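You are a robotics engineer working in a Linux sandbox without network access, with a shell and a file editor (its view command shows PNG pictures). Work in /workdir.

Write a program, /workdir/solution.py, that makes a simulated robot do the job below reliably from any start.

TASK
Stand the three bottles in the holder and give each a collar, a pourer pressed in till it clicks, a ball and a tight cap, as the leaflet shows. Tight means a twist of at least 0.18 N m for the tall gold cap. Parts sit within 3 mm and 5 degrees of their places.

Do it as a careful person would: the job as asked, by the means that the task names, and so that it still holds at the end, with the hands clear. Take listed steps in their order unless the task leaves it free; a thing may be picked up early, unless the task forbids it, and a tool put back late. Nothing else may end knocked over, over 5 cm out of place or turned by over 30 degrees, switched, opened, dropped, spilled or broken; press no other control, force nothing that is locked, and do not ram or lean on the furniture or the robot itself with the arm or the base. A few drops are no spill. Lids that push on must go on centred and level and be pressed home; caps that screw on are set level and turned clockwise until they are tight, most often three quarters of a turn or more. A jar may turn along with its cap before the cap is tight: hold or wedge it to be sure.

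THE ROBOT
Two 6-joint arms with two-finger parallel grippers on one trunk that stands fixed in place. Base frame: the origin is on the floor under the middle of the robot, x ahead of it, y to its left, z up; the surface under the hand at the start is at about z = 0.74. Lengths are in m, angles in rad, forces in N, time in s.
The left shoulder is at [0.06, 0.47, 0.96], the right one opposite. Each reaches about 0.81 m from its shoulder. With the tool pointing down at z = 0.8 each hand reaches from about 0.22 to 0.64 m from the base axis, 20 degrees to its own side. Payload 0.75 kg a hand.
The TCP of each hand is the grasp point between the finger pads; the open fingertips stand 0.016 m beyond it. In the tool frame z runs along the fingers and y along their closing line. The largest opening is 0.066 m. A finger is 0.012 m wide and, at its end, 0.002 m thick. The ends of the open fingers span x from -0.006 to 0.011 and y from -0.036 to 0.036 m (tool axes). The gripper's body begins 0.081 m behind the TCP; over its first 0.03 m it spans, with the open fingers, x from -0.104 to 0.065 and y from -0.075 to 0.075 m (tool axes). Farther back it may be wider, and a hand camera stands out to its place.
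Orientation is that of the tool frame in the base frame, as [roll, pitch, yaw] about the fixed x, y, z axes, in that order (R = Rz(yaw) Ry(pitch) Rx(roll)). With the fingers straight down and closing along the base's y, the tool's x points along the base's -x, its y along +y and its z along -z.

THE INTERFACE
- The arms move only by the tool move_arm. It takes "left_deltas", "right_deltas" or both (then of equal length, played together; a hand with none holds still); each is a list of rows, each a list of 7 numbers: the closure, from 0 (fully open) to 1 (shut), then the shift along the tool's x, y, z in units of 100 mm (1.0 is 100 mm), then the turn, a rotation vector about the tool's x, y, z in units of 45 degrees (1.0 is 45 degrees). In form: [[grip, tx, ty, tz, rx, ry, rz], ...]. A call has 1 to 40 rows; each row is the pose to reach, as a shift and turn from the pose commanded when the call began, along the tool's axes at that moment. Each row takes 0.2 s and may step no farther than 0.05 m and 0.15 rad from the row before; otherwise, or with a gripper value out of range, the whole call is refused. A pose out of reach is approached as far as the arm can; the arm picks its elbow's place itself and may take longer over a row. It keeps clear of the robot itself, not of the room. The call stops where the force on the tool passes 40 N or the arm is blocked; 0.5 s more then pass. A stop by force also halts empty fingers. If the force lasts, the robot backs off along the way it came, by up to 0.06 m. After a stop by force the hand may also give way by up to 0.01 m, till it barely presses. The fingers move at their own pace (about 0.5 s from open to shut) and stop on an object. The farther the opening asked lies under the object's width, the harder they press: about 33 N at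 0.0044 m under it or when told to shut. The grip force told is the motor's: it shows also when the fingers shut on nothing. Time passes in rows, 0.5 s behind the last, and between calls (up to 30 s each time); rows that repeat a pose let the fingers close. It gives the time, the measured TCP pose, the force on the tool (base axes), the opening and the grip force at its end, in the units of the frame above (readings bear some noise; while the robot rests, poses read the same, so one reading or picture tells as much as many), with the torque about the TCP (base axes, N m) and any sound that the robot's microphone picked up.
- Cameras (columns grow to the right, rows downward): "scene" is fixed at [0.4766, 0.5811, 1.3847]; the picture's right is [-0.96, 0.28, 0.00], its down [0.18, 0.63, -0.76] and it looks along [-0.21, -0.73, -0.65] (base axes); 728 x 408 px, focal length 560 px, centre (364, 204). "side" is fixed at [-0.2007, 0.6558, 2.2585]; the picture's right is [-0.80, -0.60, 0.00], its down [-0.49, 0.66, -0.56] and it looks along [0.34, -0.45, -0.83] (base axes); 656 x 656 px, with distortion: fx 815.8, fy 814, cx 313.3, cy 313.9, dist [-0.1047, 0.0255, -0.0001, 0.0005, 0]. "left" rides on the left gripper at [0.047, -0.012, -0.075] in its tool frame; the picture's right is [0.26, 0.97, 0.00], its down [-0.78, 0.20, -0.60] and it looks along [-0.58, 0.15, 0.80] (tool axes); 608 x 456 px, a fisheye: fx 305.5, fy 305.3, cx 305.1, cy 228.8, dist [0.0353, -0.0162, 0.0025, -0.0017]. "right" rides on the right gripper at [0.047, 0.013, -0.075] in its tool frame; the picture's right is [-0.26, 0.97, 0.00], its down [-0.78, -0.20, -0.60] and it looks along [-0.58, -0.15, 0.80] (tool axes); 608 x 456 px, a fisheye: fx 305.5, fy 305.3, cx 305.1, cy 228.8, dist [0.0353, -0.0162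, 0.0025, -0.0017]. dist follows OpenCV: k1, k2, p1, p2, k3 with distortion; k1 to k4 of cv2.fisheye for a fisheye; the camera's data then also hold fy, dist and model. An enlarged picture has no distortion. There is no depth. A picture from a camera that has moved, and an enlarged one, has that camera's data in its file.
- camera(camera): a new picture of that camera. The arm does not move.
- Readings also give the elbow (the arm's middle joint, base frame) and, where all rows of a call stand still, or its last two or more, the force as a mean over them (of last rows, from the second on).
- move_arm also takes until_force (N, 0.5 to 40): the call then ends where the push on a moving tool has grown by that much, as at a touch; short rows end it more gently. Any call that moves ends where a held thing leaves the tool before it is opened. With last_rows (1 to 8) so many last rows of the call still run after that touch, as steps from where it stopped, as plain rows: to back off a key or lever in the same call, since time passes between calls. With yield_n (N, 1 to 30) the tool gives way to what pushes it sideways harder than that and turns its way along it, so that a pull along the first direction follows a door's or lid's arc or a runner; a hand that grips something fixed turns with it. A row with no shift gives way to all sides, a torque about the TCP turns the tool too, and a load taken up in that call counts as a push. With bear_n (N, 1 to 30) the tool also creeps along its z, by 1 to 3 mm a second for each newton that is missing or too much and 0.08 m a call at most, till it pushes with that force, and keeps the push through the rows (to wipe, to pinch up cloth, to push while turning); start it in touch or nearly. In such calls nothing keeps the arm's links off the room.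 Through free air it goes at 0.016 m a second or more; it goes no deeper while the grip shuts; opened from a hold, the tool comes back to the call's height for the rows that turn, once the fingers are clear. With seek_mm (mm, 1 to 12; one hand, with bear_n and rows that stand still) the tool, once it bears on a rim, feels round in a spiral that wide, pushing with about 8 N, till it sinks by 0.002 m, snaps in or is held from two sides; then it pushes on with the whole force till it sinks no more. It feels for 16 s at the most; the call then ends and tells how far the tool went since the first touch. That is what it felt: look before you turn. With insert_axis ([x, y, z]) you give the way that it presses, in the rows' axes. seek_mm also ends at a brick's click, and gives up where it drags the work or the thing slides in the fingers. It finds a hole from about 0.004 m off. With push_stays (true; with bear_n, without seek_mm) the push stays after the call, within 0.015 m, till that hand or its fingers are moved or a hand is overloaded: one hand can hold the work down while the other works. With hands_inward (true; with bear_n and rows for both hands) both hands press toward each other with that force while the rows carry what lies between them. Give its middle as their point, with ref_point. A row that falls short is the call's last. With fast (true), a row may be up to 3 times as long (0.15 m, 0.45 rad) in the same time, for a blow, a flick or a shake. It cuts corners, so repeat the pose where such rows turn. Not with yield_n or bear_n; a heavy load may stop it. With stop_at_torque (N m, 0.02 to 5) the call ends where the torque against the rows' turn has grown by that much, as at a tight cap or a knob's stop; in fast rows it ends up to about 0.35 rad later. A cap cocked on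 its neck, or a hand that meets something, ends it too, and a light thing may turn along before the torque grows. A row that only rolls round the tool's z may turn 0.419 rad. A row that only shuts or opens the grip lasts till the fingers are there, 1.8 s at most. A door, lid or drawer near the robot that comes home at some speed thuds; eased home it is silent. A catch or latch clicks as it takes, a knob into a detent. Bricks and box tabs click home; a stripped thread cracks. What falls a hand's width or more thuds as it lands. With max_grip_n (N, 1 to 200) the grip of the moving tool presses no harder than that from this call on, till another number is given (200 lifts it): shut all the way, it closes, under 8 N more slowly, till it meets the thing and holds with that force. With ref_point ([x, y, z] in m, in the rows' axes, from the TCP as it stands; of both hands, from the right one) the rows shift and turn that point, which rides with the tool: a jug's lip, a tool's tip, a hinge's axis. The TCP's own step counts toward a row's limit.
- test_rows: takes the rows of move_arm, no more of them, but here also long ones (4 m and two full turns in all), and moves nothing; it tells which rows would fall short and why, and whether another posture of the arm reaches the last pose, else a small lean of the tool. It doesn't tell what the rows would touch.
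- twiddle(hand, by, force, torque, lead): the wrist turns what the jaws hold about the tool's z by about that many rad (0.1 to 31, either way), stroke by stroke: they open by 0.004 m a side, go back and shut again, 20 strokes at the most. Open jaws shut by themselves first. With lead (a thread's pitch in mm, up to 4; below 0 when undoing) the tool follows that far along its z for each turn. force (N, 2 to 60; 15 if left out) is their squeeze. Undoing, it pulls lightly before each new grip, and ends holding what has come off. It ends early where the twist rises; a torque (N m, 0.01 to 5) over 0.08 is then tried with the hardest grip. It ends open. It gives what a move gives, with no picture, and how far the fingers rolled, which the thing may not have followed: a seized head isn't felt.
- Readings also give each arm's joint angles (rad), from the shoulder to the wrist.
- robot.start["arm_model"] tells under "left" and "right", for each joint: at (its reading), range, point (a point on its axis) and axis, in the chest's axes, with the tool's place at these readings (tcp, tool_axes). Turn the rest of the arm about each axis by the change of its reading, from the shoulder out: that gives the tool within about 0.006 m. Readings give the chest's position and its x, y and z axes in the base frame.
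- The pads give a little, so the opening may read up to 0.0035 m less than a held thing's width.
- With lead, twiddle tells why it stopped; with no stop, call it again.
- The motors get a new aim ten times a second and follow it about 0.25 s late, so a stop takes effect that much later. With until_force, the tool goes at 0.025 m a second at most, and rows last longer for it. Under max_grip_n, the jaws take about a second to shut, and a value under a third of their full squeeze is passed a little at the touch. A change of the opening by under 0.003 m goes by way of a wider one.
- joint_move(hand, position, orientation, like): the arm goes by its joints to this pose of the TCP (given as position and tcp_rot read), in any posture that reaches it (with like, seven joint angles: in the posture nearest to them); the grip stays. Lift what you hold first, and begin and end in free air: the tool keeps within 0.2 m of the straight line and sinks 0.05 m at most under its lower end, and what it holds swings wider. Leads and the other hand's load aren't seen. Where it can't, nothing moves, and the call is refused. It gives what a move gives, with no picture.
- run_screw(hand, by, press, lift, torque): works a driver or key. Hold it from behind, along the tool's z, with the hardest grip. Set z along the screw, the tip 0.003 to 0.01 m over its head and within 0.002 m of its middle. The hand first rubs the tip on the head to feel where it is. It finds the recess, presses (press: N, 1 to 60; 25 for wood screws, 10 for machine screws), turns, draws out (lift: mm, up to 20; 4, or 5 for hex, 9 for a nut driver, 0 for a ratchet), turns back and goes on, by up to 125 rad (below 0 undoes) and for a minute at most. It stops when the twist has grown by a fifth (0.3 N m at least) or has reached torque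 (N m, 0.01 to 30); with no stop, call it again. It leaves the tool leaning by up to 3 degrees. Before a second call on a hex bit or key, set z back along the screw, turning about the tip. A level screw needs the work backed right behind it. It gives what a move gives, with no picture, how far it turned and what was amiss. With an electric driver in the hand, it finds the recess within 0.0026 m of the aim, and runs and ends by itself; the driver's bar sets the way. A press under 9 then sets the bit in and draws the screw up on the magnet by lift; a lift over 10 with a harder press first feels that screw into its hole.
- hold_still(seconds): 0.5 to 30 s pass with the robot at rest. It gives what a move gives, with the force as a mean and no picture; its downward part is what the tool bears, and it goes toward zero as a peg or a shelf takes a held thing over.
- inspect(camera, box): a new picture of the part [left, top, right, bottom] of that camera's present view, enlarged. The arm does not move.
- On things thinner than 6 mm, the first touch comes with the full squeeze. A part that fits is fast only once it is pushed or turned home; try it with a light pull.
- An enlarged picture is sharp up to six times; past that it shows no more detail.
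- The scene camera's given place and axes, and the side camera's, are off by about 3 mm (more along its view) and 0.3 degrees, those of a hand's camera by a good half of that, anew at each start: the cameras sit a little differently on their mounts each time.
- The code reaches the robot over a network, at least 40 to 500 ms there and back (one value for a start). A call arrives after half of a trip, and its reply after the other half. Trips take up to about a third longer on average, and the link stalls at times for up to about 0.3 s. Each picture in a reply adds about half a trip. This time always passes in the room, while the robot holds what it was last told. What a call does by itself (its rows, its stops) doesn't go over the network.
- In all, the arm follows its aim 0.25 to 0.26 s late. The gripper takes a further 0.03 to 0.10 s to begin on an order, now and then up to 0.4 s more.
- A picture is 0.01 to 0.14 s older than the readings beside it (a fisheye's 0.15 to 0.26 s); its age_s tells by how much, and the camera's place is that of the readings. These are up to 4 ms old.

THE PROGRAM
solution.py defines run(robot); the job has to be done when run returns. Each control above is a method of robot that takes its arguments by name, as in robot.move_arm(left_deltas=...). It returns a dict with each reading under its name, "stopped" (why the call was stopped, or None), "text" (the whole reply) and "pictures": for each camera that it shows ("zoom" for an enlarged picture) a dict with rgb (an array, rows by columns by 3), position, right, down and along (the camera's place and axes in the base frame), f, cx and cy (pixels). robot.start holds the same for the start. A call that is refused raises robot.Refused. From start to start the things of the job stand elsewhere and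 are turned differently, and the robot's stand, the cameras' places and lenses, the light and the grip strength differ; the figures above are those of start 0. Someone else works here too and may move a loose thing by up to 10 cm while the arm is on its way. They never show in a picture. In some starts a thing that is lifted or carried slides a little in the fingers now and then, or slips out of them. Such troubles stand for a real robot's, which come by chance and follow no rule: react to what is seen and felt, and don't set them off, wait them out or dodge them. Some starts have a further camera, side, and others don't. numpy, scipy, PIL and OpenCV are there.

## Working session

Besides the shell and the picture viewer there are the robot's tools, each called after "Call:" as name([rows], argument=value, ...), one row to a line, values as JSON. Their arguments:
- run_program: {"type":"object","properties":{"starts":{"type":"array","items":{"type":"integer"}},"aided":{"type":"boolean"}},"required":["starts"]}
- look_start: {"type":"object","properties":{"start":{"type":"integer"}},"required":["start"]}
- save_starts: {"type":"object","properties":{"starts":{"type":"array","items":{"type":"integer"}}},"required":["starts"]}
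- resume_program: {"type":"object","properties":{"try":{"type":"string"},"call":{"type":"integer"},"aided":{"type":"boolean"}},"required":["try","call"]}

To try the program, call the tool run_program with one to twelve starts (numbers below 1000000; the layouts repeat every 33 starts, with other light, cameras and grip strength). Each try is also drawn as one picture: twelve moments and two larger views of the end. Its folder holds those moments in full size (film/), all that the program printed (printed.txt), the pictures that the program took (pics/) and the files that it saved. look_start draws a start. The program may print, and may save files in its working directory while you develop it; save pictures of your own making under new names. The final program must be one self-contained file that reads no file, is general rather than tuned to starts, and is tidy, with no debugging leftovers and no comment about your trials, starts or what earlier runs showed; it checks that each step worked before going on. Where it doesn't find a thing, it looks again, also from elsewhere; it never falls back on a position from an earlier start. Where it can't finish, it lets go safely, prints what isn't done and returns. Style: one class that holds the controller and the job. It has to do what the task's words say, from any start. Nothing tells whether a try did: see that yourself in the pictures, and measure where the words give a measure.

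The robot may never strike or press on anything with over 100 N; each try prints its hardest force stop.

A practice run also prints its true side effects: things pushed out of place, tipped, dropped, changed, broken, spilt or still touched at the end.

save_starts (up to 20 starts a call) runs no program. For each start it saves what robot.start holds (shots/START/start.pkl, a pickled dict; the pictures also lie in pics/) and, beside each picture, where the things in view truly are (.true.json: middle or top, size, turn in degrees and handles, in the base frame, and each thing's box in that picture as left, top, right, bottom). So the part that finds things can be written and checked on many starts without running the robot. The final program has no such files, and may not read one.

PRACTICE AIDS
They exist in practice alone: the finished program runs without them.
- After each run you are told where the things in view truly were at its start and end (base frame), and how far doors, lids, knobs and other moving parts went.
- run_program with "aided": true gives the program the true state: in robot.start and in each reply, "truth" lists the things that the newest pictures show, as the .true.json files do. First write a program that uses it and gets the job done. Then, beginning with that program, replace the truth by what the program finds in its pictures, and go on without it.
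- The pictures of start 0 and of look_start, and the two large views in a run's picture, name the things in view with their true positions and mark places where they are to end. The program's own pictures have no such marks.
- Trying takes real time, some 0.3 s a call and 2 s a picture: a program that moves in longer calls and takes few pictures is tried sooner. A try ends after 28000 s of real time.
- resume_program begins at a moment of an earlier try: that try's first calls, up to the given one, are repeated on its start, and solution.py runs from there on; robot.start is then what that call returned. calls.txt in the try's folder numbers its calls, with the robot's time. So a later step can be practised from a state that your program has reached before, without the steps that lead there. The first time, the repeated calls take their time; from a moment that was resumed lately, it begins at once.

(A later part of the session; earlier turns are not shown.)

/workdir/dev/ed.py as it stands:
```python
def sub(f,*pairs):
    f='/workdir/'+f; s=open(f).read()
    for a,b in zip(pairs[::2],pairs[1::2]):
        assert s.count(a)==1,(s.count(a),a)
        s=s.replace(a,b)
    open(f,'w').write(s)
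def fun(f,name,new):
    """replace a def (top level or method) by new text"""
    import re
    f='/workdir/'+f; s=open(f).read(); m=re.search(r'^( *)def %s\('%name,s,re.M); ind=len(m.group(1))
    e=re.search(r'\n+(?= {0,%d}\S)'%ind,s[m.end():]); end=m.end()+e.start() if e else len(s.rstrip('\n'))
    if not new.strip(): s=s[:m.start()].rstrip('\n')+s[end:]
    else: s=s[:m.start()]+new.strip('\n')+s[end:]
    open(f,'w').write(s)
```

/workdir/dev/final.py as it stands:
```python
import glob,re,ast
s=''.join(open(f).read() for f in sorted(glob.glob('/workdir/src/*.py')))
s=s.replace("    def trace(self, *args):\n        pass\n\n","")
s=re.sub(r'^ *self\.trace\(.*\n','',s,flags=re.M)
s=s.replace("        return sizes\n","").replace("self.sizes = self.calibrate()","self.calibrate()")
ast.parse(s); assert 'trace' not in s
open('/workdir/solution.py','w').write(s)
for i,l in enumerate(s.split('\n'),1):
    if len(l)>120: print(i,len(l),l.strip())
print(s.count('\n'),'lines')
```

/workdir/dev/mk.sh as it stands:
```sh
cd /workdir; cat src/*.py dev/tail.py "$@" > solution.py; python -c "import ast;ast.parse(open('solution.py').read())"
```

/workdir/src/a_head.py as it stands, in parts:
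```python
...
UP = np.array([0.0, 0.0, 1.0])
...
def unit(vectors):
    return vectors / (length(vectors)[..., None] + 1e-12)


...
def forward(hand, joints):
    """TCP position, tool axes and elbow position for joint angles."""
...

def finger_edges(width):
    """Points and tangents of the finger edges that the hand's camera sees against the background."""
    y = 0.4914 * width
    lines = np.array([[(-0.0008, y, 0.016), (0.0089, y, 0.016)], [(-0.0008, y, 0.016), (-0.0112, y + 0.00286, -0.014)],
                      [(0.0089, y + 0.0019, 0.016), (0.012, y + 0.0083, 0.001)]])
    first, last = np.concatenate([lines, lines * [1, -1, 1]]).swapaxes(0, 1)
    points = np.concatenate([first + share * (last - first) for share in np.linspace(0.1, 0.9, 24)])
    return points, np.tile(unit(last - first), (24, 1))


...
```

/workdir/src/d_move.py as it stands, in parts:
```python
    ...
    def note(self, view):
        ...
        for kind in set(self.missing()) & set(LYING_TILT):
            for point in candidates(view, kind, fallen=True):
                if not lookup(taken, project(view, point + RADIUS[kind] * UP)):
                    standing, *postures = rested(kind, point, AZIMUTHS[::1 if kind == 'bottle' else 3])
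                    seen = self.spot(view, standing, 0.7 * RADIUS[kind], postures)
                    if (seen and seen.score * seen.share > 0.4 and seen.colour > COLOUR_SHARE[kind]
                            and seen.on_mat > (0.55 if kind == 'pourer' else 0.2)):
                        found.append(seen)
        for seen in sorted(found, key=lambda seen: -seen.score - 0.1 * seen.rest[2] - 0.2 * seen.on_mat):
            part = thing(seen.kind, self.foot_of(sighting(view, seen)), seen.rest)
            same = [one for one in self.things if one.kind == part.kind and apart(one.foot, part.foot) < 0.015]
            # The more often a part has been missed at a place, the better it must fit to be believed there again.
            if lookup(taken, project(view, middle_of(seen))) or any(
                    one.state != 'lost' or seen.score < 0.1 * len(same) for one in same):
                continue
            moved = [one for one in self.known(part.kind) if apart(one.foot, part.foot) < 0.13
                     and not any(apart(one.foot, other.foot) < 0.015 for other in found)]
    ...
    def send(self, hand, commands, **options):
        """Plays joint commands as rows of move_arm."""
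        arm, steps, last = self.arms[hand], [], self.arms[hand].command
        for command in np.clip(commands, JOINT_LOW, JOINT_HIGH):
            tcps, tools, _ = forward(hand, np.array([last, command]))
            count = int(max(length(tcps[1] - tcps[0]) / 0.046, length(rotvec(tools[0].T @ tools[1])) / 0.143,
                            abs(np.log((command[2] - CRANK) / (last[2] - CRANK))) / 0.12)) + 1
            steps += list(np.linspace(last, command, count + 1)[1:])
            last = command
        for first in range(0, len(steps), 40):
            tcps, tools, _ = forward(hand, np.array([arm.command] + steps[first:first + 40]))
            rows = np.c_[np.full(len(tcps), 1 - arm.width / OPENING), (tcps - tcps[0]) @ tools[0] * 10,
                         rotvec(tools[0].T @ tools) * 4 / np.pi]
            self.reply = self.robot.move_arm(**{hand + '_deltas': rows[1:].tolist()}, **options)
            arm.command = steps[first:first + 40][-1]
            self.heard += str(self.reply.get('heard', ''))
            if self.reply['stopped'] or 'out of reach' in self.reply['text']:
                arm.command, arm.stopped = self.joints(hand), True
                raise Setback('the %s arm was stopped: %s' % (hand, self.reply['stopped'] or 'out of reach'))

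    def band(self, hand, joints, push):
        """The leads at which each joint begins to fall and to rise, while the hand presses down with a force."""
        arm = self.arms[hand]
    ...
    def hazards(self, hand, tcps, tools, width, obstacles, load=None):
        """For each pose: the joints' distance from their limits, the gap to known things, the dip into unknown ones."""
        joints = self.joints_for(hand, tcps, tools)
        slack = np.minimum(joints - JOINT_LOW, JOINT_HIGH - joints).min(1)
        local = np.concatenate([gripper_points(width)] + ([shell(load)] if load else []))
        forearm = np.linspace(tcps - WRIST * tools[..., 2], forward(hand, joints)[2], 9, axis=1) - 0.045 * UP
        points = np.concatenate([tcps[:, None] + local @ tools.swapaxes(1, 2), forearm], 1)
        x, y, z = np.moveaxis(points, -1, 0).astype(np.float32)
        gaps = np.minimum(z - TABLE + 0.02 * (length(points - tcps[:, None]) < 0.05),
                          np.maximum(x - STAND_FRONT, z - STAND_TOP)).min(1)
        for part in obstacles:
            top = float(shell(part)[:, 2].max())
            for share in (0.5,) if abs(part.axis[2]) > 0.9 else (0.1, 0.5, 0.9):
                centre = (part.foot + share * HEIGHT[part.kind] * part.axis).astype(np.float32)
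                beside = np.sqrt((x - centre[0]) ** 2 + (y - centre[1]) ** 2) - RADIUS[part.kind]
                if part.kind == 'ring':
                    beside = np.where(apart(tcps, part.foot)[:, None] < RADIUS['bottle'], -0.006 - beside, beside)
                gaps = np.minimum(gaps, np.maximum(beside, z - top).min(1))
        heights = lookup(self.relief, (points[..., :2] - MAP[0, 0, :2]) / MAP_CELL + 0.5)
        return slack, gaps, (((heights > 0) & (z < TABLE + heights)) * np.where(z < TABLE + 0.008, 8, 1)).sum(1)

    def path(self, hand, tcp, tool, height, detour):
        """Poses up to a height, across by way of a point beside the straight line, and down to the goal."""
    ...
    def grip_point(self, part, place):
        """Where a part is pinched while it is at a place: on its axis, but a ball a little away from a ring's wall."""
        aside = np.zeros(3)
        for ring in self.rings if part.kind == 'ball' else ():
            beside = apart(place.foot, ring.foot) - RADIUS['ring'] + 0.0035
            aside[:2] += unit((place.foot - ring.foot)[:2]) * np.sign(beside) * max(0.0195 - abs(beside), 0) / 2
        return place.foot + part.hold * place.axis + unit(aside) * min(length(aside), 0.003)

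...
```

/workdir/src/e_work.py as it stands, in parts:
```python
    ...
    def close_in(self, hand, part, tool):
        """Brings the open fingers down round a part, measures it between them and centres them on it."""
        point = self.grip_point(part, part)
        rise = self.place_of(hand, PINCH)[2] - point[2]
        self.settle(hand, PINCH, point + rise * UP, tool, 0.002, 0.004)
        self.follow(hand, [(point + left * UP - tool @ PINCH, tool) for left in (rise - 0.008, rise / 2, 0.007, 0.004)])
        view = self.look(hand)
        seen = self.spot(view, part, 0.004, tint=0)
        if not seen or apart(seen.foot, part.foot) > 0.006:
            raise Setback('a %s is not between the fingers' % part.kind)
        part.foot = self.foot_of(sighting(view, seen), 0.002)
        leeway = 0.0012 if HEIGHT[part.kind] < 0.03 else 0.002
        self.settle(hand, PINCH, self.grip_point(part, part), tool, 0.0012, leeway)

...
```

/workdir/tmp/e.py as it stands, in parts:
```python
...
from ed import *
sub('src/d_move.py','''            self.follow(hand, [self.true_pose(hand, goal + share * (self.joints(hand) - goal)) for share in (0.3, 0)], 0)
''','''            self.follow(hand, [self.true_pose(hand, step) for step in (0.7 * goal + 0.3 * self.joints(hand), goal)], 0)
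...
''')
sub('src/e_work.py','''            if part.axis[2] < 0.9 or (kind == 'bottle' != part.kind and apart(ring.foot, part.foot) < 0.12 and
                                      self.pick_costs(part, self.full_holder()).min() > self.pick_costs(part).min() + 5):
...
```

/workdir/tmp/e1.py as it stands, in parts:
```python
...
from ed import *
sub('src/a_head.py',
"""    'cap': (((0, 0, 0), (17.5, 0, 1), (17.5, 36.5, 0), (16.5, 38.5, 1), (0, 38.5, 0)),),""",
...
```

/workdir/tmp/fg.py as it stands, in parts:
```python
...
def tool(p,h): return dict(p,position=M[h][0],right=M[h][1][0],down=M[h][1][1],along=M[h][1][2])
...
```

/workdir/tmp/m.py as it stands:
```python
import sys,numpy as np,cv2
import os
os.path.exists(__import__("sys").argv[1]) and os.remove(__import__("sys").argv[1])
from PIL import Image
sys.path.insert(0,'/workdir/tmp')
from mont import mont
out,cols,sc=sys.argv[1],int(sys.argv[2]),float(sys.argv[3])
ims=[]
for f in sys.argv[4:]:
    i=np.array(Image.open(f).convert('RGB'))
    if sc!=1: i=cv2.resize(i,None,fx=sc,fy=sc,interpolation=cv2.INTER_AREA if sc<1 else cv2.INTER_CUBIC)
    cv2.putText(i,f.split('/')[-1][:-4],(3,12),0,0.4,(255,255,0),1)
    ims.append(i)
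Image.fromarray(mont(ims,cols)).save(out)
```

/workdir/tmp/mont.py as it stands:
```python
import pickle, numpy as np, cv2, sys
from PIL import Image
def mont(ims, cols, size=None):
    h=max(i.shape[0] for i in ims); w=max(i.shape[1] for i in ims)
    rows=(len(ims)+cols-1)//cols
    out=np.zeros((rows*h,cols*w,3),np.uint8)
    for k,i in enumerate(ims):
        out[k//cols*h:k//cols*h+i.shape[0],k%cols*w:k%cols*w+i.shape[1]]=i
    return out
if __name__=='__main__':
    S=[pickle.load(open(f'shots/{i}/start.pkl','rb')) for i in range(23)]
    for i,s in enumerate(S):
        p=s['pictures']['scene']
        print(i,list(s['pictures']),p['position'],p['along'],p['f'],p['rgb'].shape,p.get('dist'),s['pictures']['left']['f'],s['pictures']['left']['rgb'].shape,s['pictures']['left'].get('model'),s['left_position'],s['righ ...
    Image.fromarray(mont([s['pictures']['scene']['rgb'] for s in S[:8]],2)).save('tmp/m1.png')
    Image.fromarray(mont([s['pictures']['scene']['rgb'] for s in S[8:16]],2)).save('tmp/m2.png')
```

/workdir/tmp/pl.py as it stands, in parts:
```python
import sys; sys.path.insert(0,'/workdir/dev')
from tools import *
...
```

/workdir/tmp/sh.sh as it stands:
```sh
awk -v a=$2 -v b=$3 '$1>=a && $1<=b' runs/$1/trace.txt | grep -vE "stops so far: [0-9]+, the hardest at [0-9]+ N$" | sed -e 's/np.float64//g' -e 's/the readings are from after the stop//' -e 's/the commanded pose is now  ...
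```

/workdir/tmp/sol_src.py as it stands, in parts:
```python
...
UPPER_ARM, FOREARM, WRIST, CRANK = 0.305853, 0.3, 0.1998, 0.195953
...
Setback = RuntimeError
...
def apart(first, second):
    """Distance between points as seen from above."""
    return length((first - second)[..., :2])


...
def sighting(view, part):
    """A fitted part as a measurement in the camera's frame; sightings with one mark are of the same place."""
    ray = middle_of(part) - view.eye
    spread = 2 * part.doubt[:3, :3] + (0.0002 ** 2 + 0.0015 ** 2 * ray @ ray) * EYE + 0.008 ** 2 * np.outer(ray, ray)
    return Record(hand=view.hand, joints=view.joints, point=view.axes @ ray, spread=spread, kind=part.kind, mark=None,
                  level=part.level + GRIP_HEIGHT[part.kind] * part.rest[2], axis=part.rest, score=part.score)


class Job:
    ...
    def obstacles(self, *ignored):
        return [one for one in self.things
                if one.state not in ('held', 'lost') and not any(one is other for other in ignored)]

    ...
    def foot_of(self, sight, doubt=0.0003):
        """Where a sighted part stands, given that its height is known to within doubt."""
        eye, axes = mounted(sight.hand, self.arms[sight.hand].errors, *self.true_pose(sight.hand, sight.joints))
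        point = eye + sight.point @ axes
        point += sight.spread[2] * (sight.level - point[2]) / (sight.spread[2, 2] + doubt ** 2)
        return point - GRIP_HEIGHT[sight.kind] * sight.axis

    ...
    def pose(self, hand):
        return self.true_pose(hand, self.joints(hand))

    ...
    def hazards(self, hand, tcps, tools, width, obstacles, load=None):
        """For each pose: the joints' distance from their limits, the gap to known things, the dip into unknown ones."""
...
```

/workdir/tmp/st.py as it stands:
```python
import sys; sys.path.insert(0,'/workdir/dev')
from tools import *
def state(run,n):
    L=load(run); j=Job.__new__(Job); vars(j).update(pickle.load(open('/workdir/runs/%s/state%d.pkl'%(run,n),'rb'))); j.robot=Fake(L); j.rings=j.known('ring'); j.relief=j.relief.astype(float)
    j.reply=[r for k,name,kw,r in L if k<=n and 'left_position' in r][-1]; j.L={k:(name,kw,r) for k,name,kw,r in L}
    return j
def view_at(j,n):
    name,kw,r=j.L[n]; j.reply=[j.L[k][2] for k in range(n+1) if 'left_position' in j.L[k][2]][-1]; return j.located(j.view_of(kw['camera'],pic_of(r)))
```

```bash
cd /workdir; export OMP_NUM_THREADS=1; for r in 9:between 15:"no grip" 45:"in the way"; do f=runs/033_start${r%%:*}/trace.txt; grep -v -E "follow| route|spot.* col 0.[0-2]" $f | grep -B7 -A6 "SETBACK.*${r#*:}" | sed -e 's/np.float64//g' -e 's/  */ /g' | cut -c1-165; echo; done
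```

```text
100 208/326 spot bottle [0.4 0.161 0.74 ] d [ 66.7 -48.6 29. ] score 0.66 share 1.00 col 0.69 [-0.812 0.584 0. ] [0.2 0.14 0.14 0.09]
100 208/328 new bottle [0.467 0.113 0.769] [-0.812 0.584 0. ] 0.6642738457027668
100 208/336 PICK left bottle [0.467 0.113 0.769] [-0.812 0.584 0. ] lean 0.7 az 320 cost 19.2 bottle [ 0.26 -0.136 0.74 ] [0. 0. 1.]
102 225/347 spot bottle [0.467 0.113 0.769] d [ 0.1 -0.7 0.8] score 0.65 share 0.30 col 0.86
102 225/348 settle [-2.1 -0. 0. ]
103 227/349 settle [ 0.1 -0.8 1.8]
105 229/352 spot bottle [0.467 0.112 0.771] d [5.9 5. 0.7] score 0.52 share 0.53 col 0.57
105 229/352 SETBACK a bottle is not between the fingers
106 231/362 PICK left bottle [0.467 0.112 0.771] [-0.811 0.585 0. ] lean 0.7 az 320 cost 21.2 bottle [0.512 0.158 0.74 ] [0. 0. 1.]
108 240/369 spot bottle [0.467 0.112 0.771] d [ 1.3 1.9 -0.8] score 0.06 share 0.32 col 0.32
108 240/372 spot bottle [0.403 0.118 0.74 ] d [-53.8 35.9 31.9] score 0.43 share 0.69 col 0.85 [ 0.859 -0.512 0. ] [0.21 0.13 0.13 0.09]
108 240/372 SETBACK a bottle is not where it was
111 250/383 spot bottle [0.385 0.13 0.74 ] d [ 70.6 -40.7 29.4] score 0.62 share 1.00 col 0.63 [-0.858 0.513 0. ] [0.2 0.19 0.14 0.12]
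111 250/385 new bottle [0.455 0.09 0.769] [-0.858 0.513 0. ] 0.6171728172712161

301 663/872 settle [-0.8 0.2 -0.4]
310 676/884 SETBACK dropped
315 686/895 spot pourer [ 0.617 -0.25 0.74 ] d [12.1 -1.8 11.2] score 0.46 share 1.00 col 1.00 [-0.925 0.064 0.375] [0.33 0.21 0.16 0.11]
315 686/896 spot pourer [ 0.545 -0.202 0.74 ] d [-13.5 -0.8 7.6] score 0.28 share 0.87 col 0.94 [0.926 0.04 0.375] [0.18 0.24 0.24 0.05]
315 686/896 spot pourer [ 0.444 -0.22 0.74 ] d [22.4 10.1 10.1] score 0.30 share 0.95 col 0.68 [-0.888 0.268 0.375] [0.19 0.2 0.18 0.11]
315 686/897 spot pourer [ 0.383 -0.223 0.74 ] d [14. -2.8 7.2] score 0.51 share 0.81 col 0.96 [-0.927 0.011 0.375] [0.16 0.13 0.17 0.19]
315 686/897 new pourer [ 0.397 -0.226 0.748] [-0.927 0.011 0.375] 0.5140285489697015
315 686/912 SETBACK no grip is found for a pourer
318 711/928 spot pourer [ 0.616 -0.25 0.74 ] d [12.2 -2.2 10.4] score 0.53 share 1.00 col 1.00 [-0.923 0.083 0.375] [0.38 0.24 0.2 0.2 ]
318 711/929 spot pourer [0.732 0.121 0.74 ] d [ 1.9 -17.8 6.4] score 0.49 share 0.97 col 0.84 [-0.531 0.76 0.375] [0.16 0.15 0.21 0.19]
318 711/930 spot pourer [ 0.754 -0.706 0.74 ] d [ -6. -13.8 6. ] score 0.17 share 1.00 col 0.34 [0. 0. 1.] [0.21 0.09 0.07 0.09]
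318 711/930 spot pourer [ 0.538 -0.067 0.74 ] d [-21.4 2.7 2.5] score 0.25 share 1.00 col 1.00 [ 0.926 -0.039 0.375] [0.17 0.25 0.14 0.2 ]
318 711/931 spot pourer [ 0.538 -0.199 0.74 ] d [-22.5 -3.1 4.9] score 0.23 share 1.00 col 0.97 [0.926 0.04 0.375] [0.17 0.23 0.23 0.07]
318 711/931 new pourer [ 0.631 -0.252 0.747] [-0.923 0.083 0.375] 0.5326288981704446

332 658/838 TEXT move_arm the right forearm leant on something, up to 17 N
332 658/838 settle [-2.5 -1.3 -5.5]
333 659/839 TEXT move_arm the right forearm leant on something, up to 18 N
333 659/839 settle [-1. 0.4 -5.6]
334 660/841 TEXT move_arm the right forearm leant on something, up to 15 N
334 660/841 settle [-2. -2.2 -4.2]
335 661/842 TEXT move_arm the right forearm leant on something, up to 15 N
335 661/842 SETBACK something is in the way of the right hand
336 662/844 TEXT move_arm the right forearm leant on something, up to 15 N
336 662/844 DELIVER right pourer pourer [ 0.554 -0.304 0.74 ] az -10
338 666/851 held pourer mid [-4.7 -0.5 9.9] axis [-0.801 0.003 -0.599] score 0.50 share 0.85
339 668/852 settle [-0.7 0.3 -0.2]
340 669/854 lower [ 0.6 1.3 -6.4] left 0.9
343 673/858 plan pourer [[0.0]] 0 0
```

```bash
cd /workdir; export OMP_NUM_THREADS=1; sh tmp/sh.sh 033_start45 325 330 170 | head -14; grep -l "leant" runs/*/trace.txt; cat > tmp/a.py <<'E'
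from st import *
j=state('033_start45',336); j.reply=j.L[333][2]; r=j.reply
print(r['right_joint angles'],r['right_elbow'],r['right_position']); tcp,tool=j.pose('right'); print(tcp,tool,tcp-WRIST*tool[:,2])
print(j.hazards('right',tcp[None],tool[None],.03,j.obstacles()))
E
cd tmp; python a.py; cd ..; ls runs/033_start45/film; python tmp/m.py tmp/m1.png 3 0.9 runs/033_start9/v102.jpg runs/033_start9/v105.jpg $(ls runs/033_start45/v32[5-9].jpg | tail -1)
```

```text
325 646/822 follow r miss [ 1. 10. -5. -3. 4. 1.] .-+-++ F [10.5, -3.6, -11.2] w 0.0248
325 646/822 DELIVER right pourer pourer [ 0.554 -0.304 0.74 ] az -50
325 646/822 route right [ 0.55 -0.299 0.798] cost 0.18 h 0.810 via [0. 0.] gap 20 slack 0.36 dips 0 18 rows 0.0s
326 651/827 follow r miss [-2. -5. 2. -2. 3. -6.] .+---+ F [-9.5, -7.2, 6.0] w 0.0245
327 651/830 held pourer mid [-6.7 -0.5 8.4] axis [-0.812 -0.005 -0.583] score 0.53 share 0.86
327 651/830 route right [ 0.547 -0.295 0.771] cost 0.00 h 0.796 via [0. 0.] gap 10 slack 0.27 dips 0 3 rows 0.0s
328 653/832 TEXT move_arm the right forearm leant on something, up to 7 N
328 653/832 follow r miss [-1. 11. 5. -6. -1. -1.] .+---+ F [-11.2, -8.9, 10.0] w 0.0245
328 653/832 settle [-2.2 -2.7 -7. ]
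329 654/833 TEXT move_arm the right forearm leant on something, up to 12 N
329 654/833 follow r miss [-0. 12. 3. -3. 5. -8.] .+.-.. F [3.8, 2.3, 8.2] w 0.0245
329 654/833 settle [-2.9 -3.4 -5.9]
330 655/834 TEXT move_arm the right forearm leant on something, up to 13 N
330 655/834 follow r miss [ 0. 10. 4. 1. 0. -6.] .+..+- F [3.6, 1.5, 9.6] w 0.0245
runs/033_start45/trace.txt
[0.66, 0.902, 0.0, 1.438, -1.105, 1.143, 2.238] [0.2748, -0.303, 1.0988] [0.5469, -0.2975, 0.7739]
[ 0.548 -0.296  0.776] [[-0.373  0.768  0.52 ]
 [ 0.446  0.64  -0.626]
 [-0.814 -0.002 -0.581]] [ 0.444 -0.171  0.892]
(array([0.277]), array([0.011]), array([0]))
00_0s.png
01_40s.png
02_93s.png
03_123s.png
04_181s.png
05_254s.png
06_356s.png
07_490s.png
08_670s.png
09_787s.png
10_880s.png
11_962s.png
```

View /workdir/tmp/m1.png

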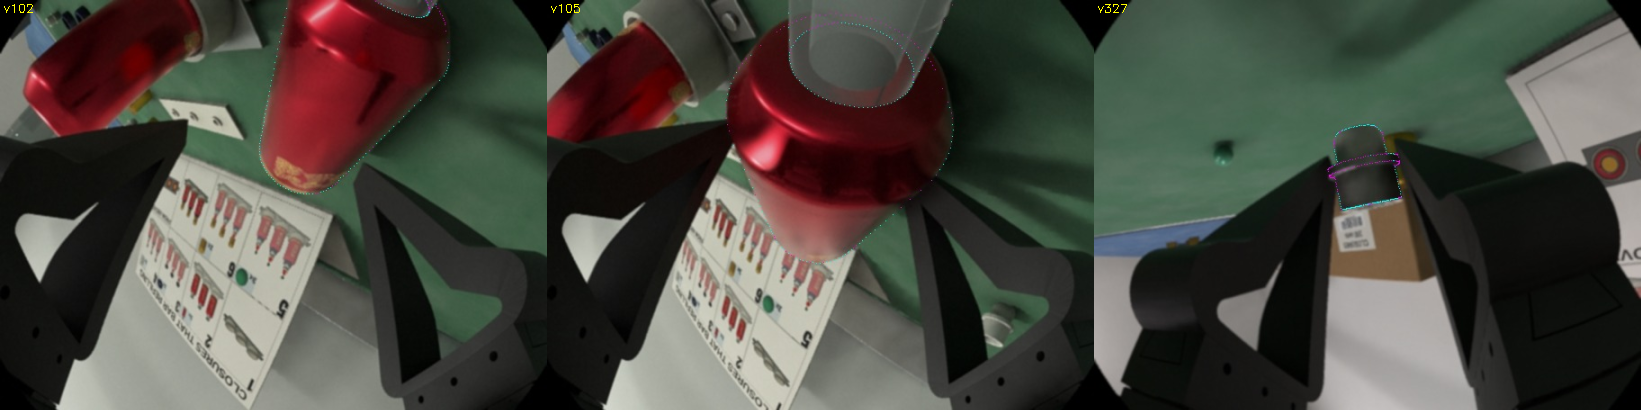

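```bash
cd /workdir; export OMP_NUM_THREADS=1; cd tmp; (timeout 280 python pl.py $(seq 0 11) > p1.txt &  timeout 280 python pl.py $(seq 12 22) > p2.txt; wait); cat p1.txt p2.txt | cut -d' ' -f1,3- > before.txt; cd ..; python - <<'E'
import sys; sys.path.insert(0,'/workdir/dev')
from ed import *
sub('src/d_move.py','''        forearm = np.linspace(tcps - WRIST * tools[..., 2], forward(hand, joints)[2], 9, axis=1) - 0.045 * UP
''','''        forearm = forearm_points(tcps - WRIST * tools[..., 2], forward(hand, joints)[2])
''','- 0.2 * seen.on_mat','- 0.4 * seen.on_mat')
sub('src/a_head.py','''def finger_edges(width):''','''def forearm_points(wrists, elbows):
    """Points on the sides and the underside of the forearm, for each of many postures."""
    across = unit(np.cross(wrists - elbows, UP))
    under = np.cross(unit(wrists - elbows), across)
    girth = 0.048 * unit(np.array([across, under + across, under, under - across, -across]))
    return np.concatenate(np.linspace(wrists + girth, elbows + girth, 9)).swapaxes(0, 1)


def finger_edges(width):''')
E
cd tmp; (timeout 280 python pl.py $(seq 0 11) > p1.txt &  sleep 3; timeout 280 python pl.py $(seq 12 22) > p2.txt; wait); cat p1.txt p2.txt | cut -d' ' -f1,3- > after.txt; wc -l before.txt after.txt; diff before.txt after.txt | grep '^[<>]' | cut -c1-200
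```

```text
  23 before.txt
  23 after.txt
  46 total
< 21 botL(0.46,0.09) l32 6.1 | balL(0.58,0.03) l40 6.5 | capR(0.59,-0.06) l32 6.5 [('r', 8, 2.2)]
> 21 botL(0.46,0.09) l32 6.1 | balL(0.58,0.03) l40 6.5 | capR(0.59,-0.06) l32 6.7 [('r', 8, 2.2)]
```

```bash
cd /workdir; python - <<'E'
import sys; sys.path.insert(0,'/workdir/dev')
from ed import *
sub('src/e_work.py','''        if not seen or apart(seen.foot, part.foot) > 0.006:''','''        if not seen or apart(self.grip_point(part, seen), point) > 0.006:''',
'''        part.foot = self.foot_of(sighting(view, seen), 0.002)
        leeway''','''        part.foot, part.axis = self.foot_of(sighting(view, seen), 0.002), seen.rest
        leeway''')
sub('src/d_move.py','''(hand, self.reply['stopped'] or 'out of reach'))
''','''(hand, self.reply['stopped'] or 'out of reach'))
            if 'leant on' in self.reply['text']:
                raise Setback('the %s arm has touched something' % hand)
''')
E
python dev/final.py; sh dev/mk.sh
```

```text
1410 lines
```

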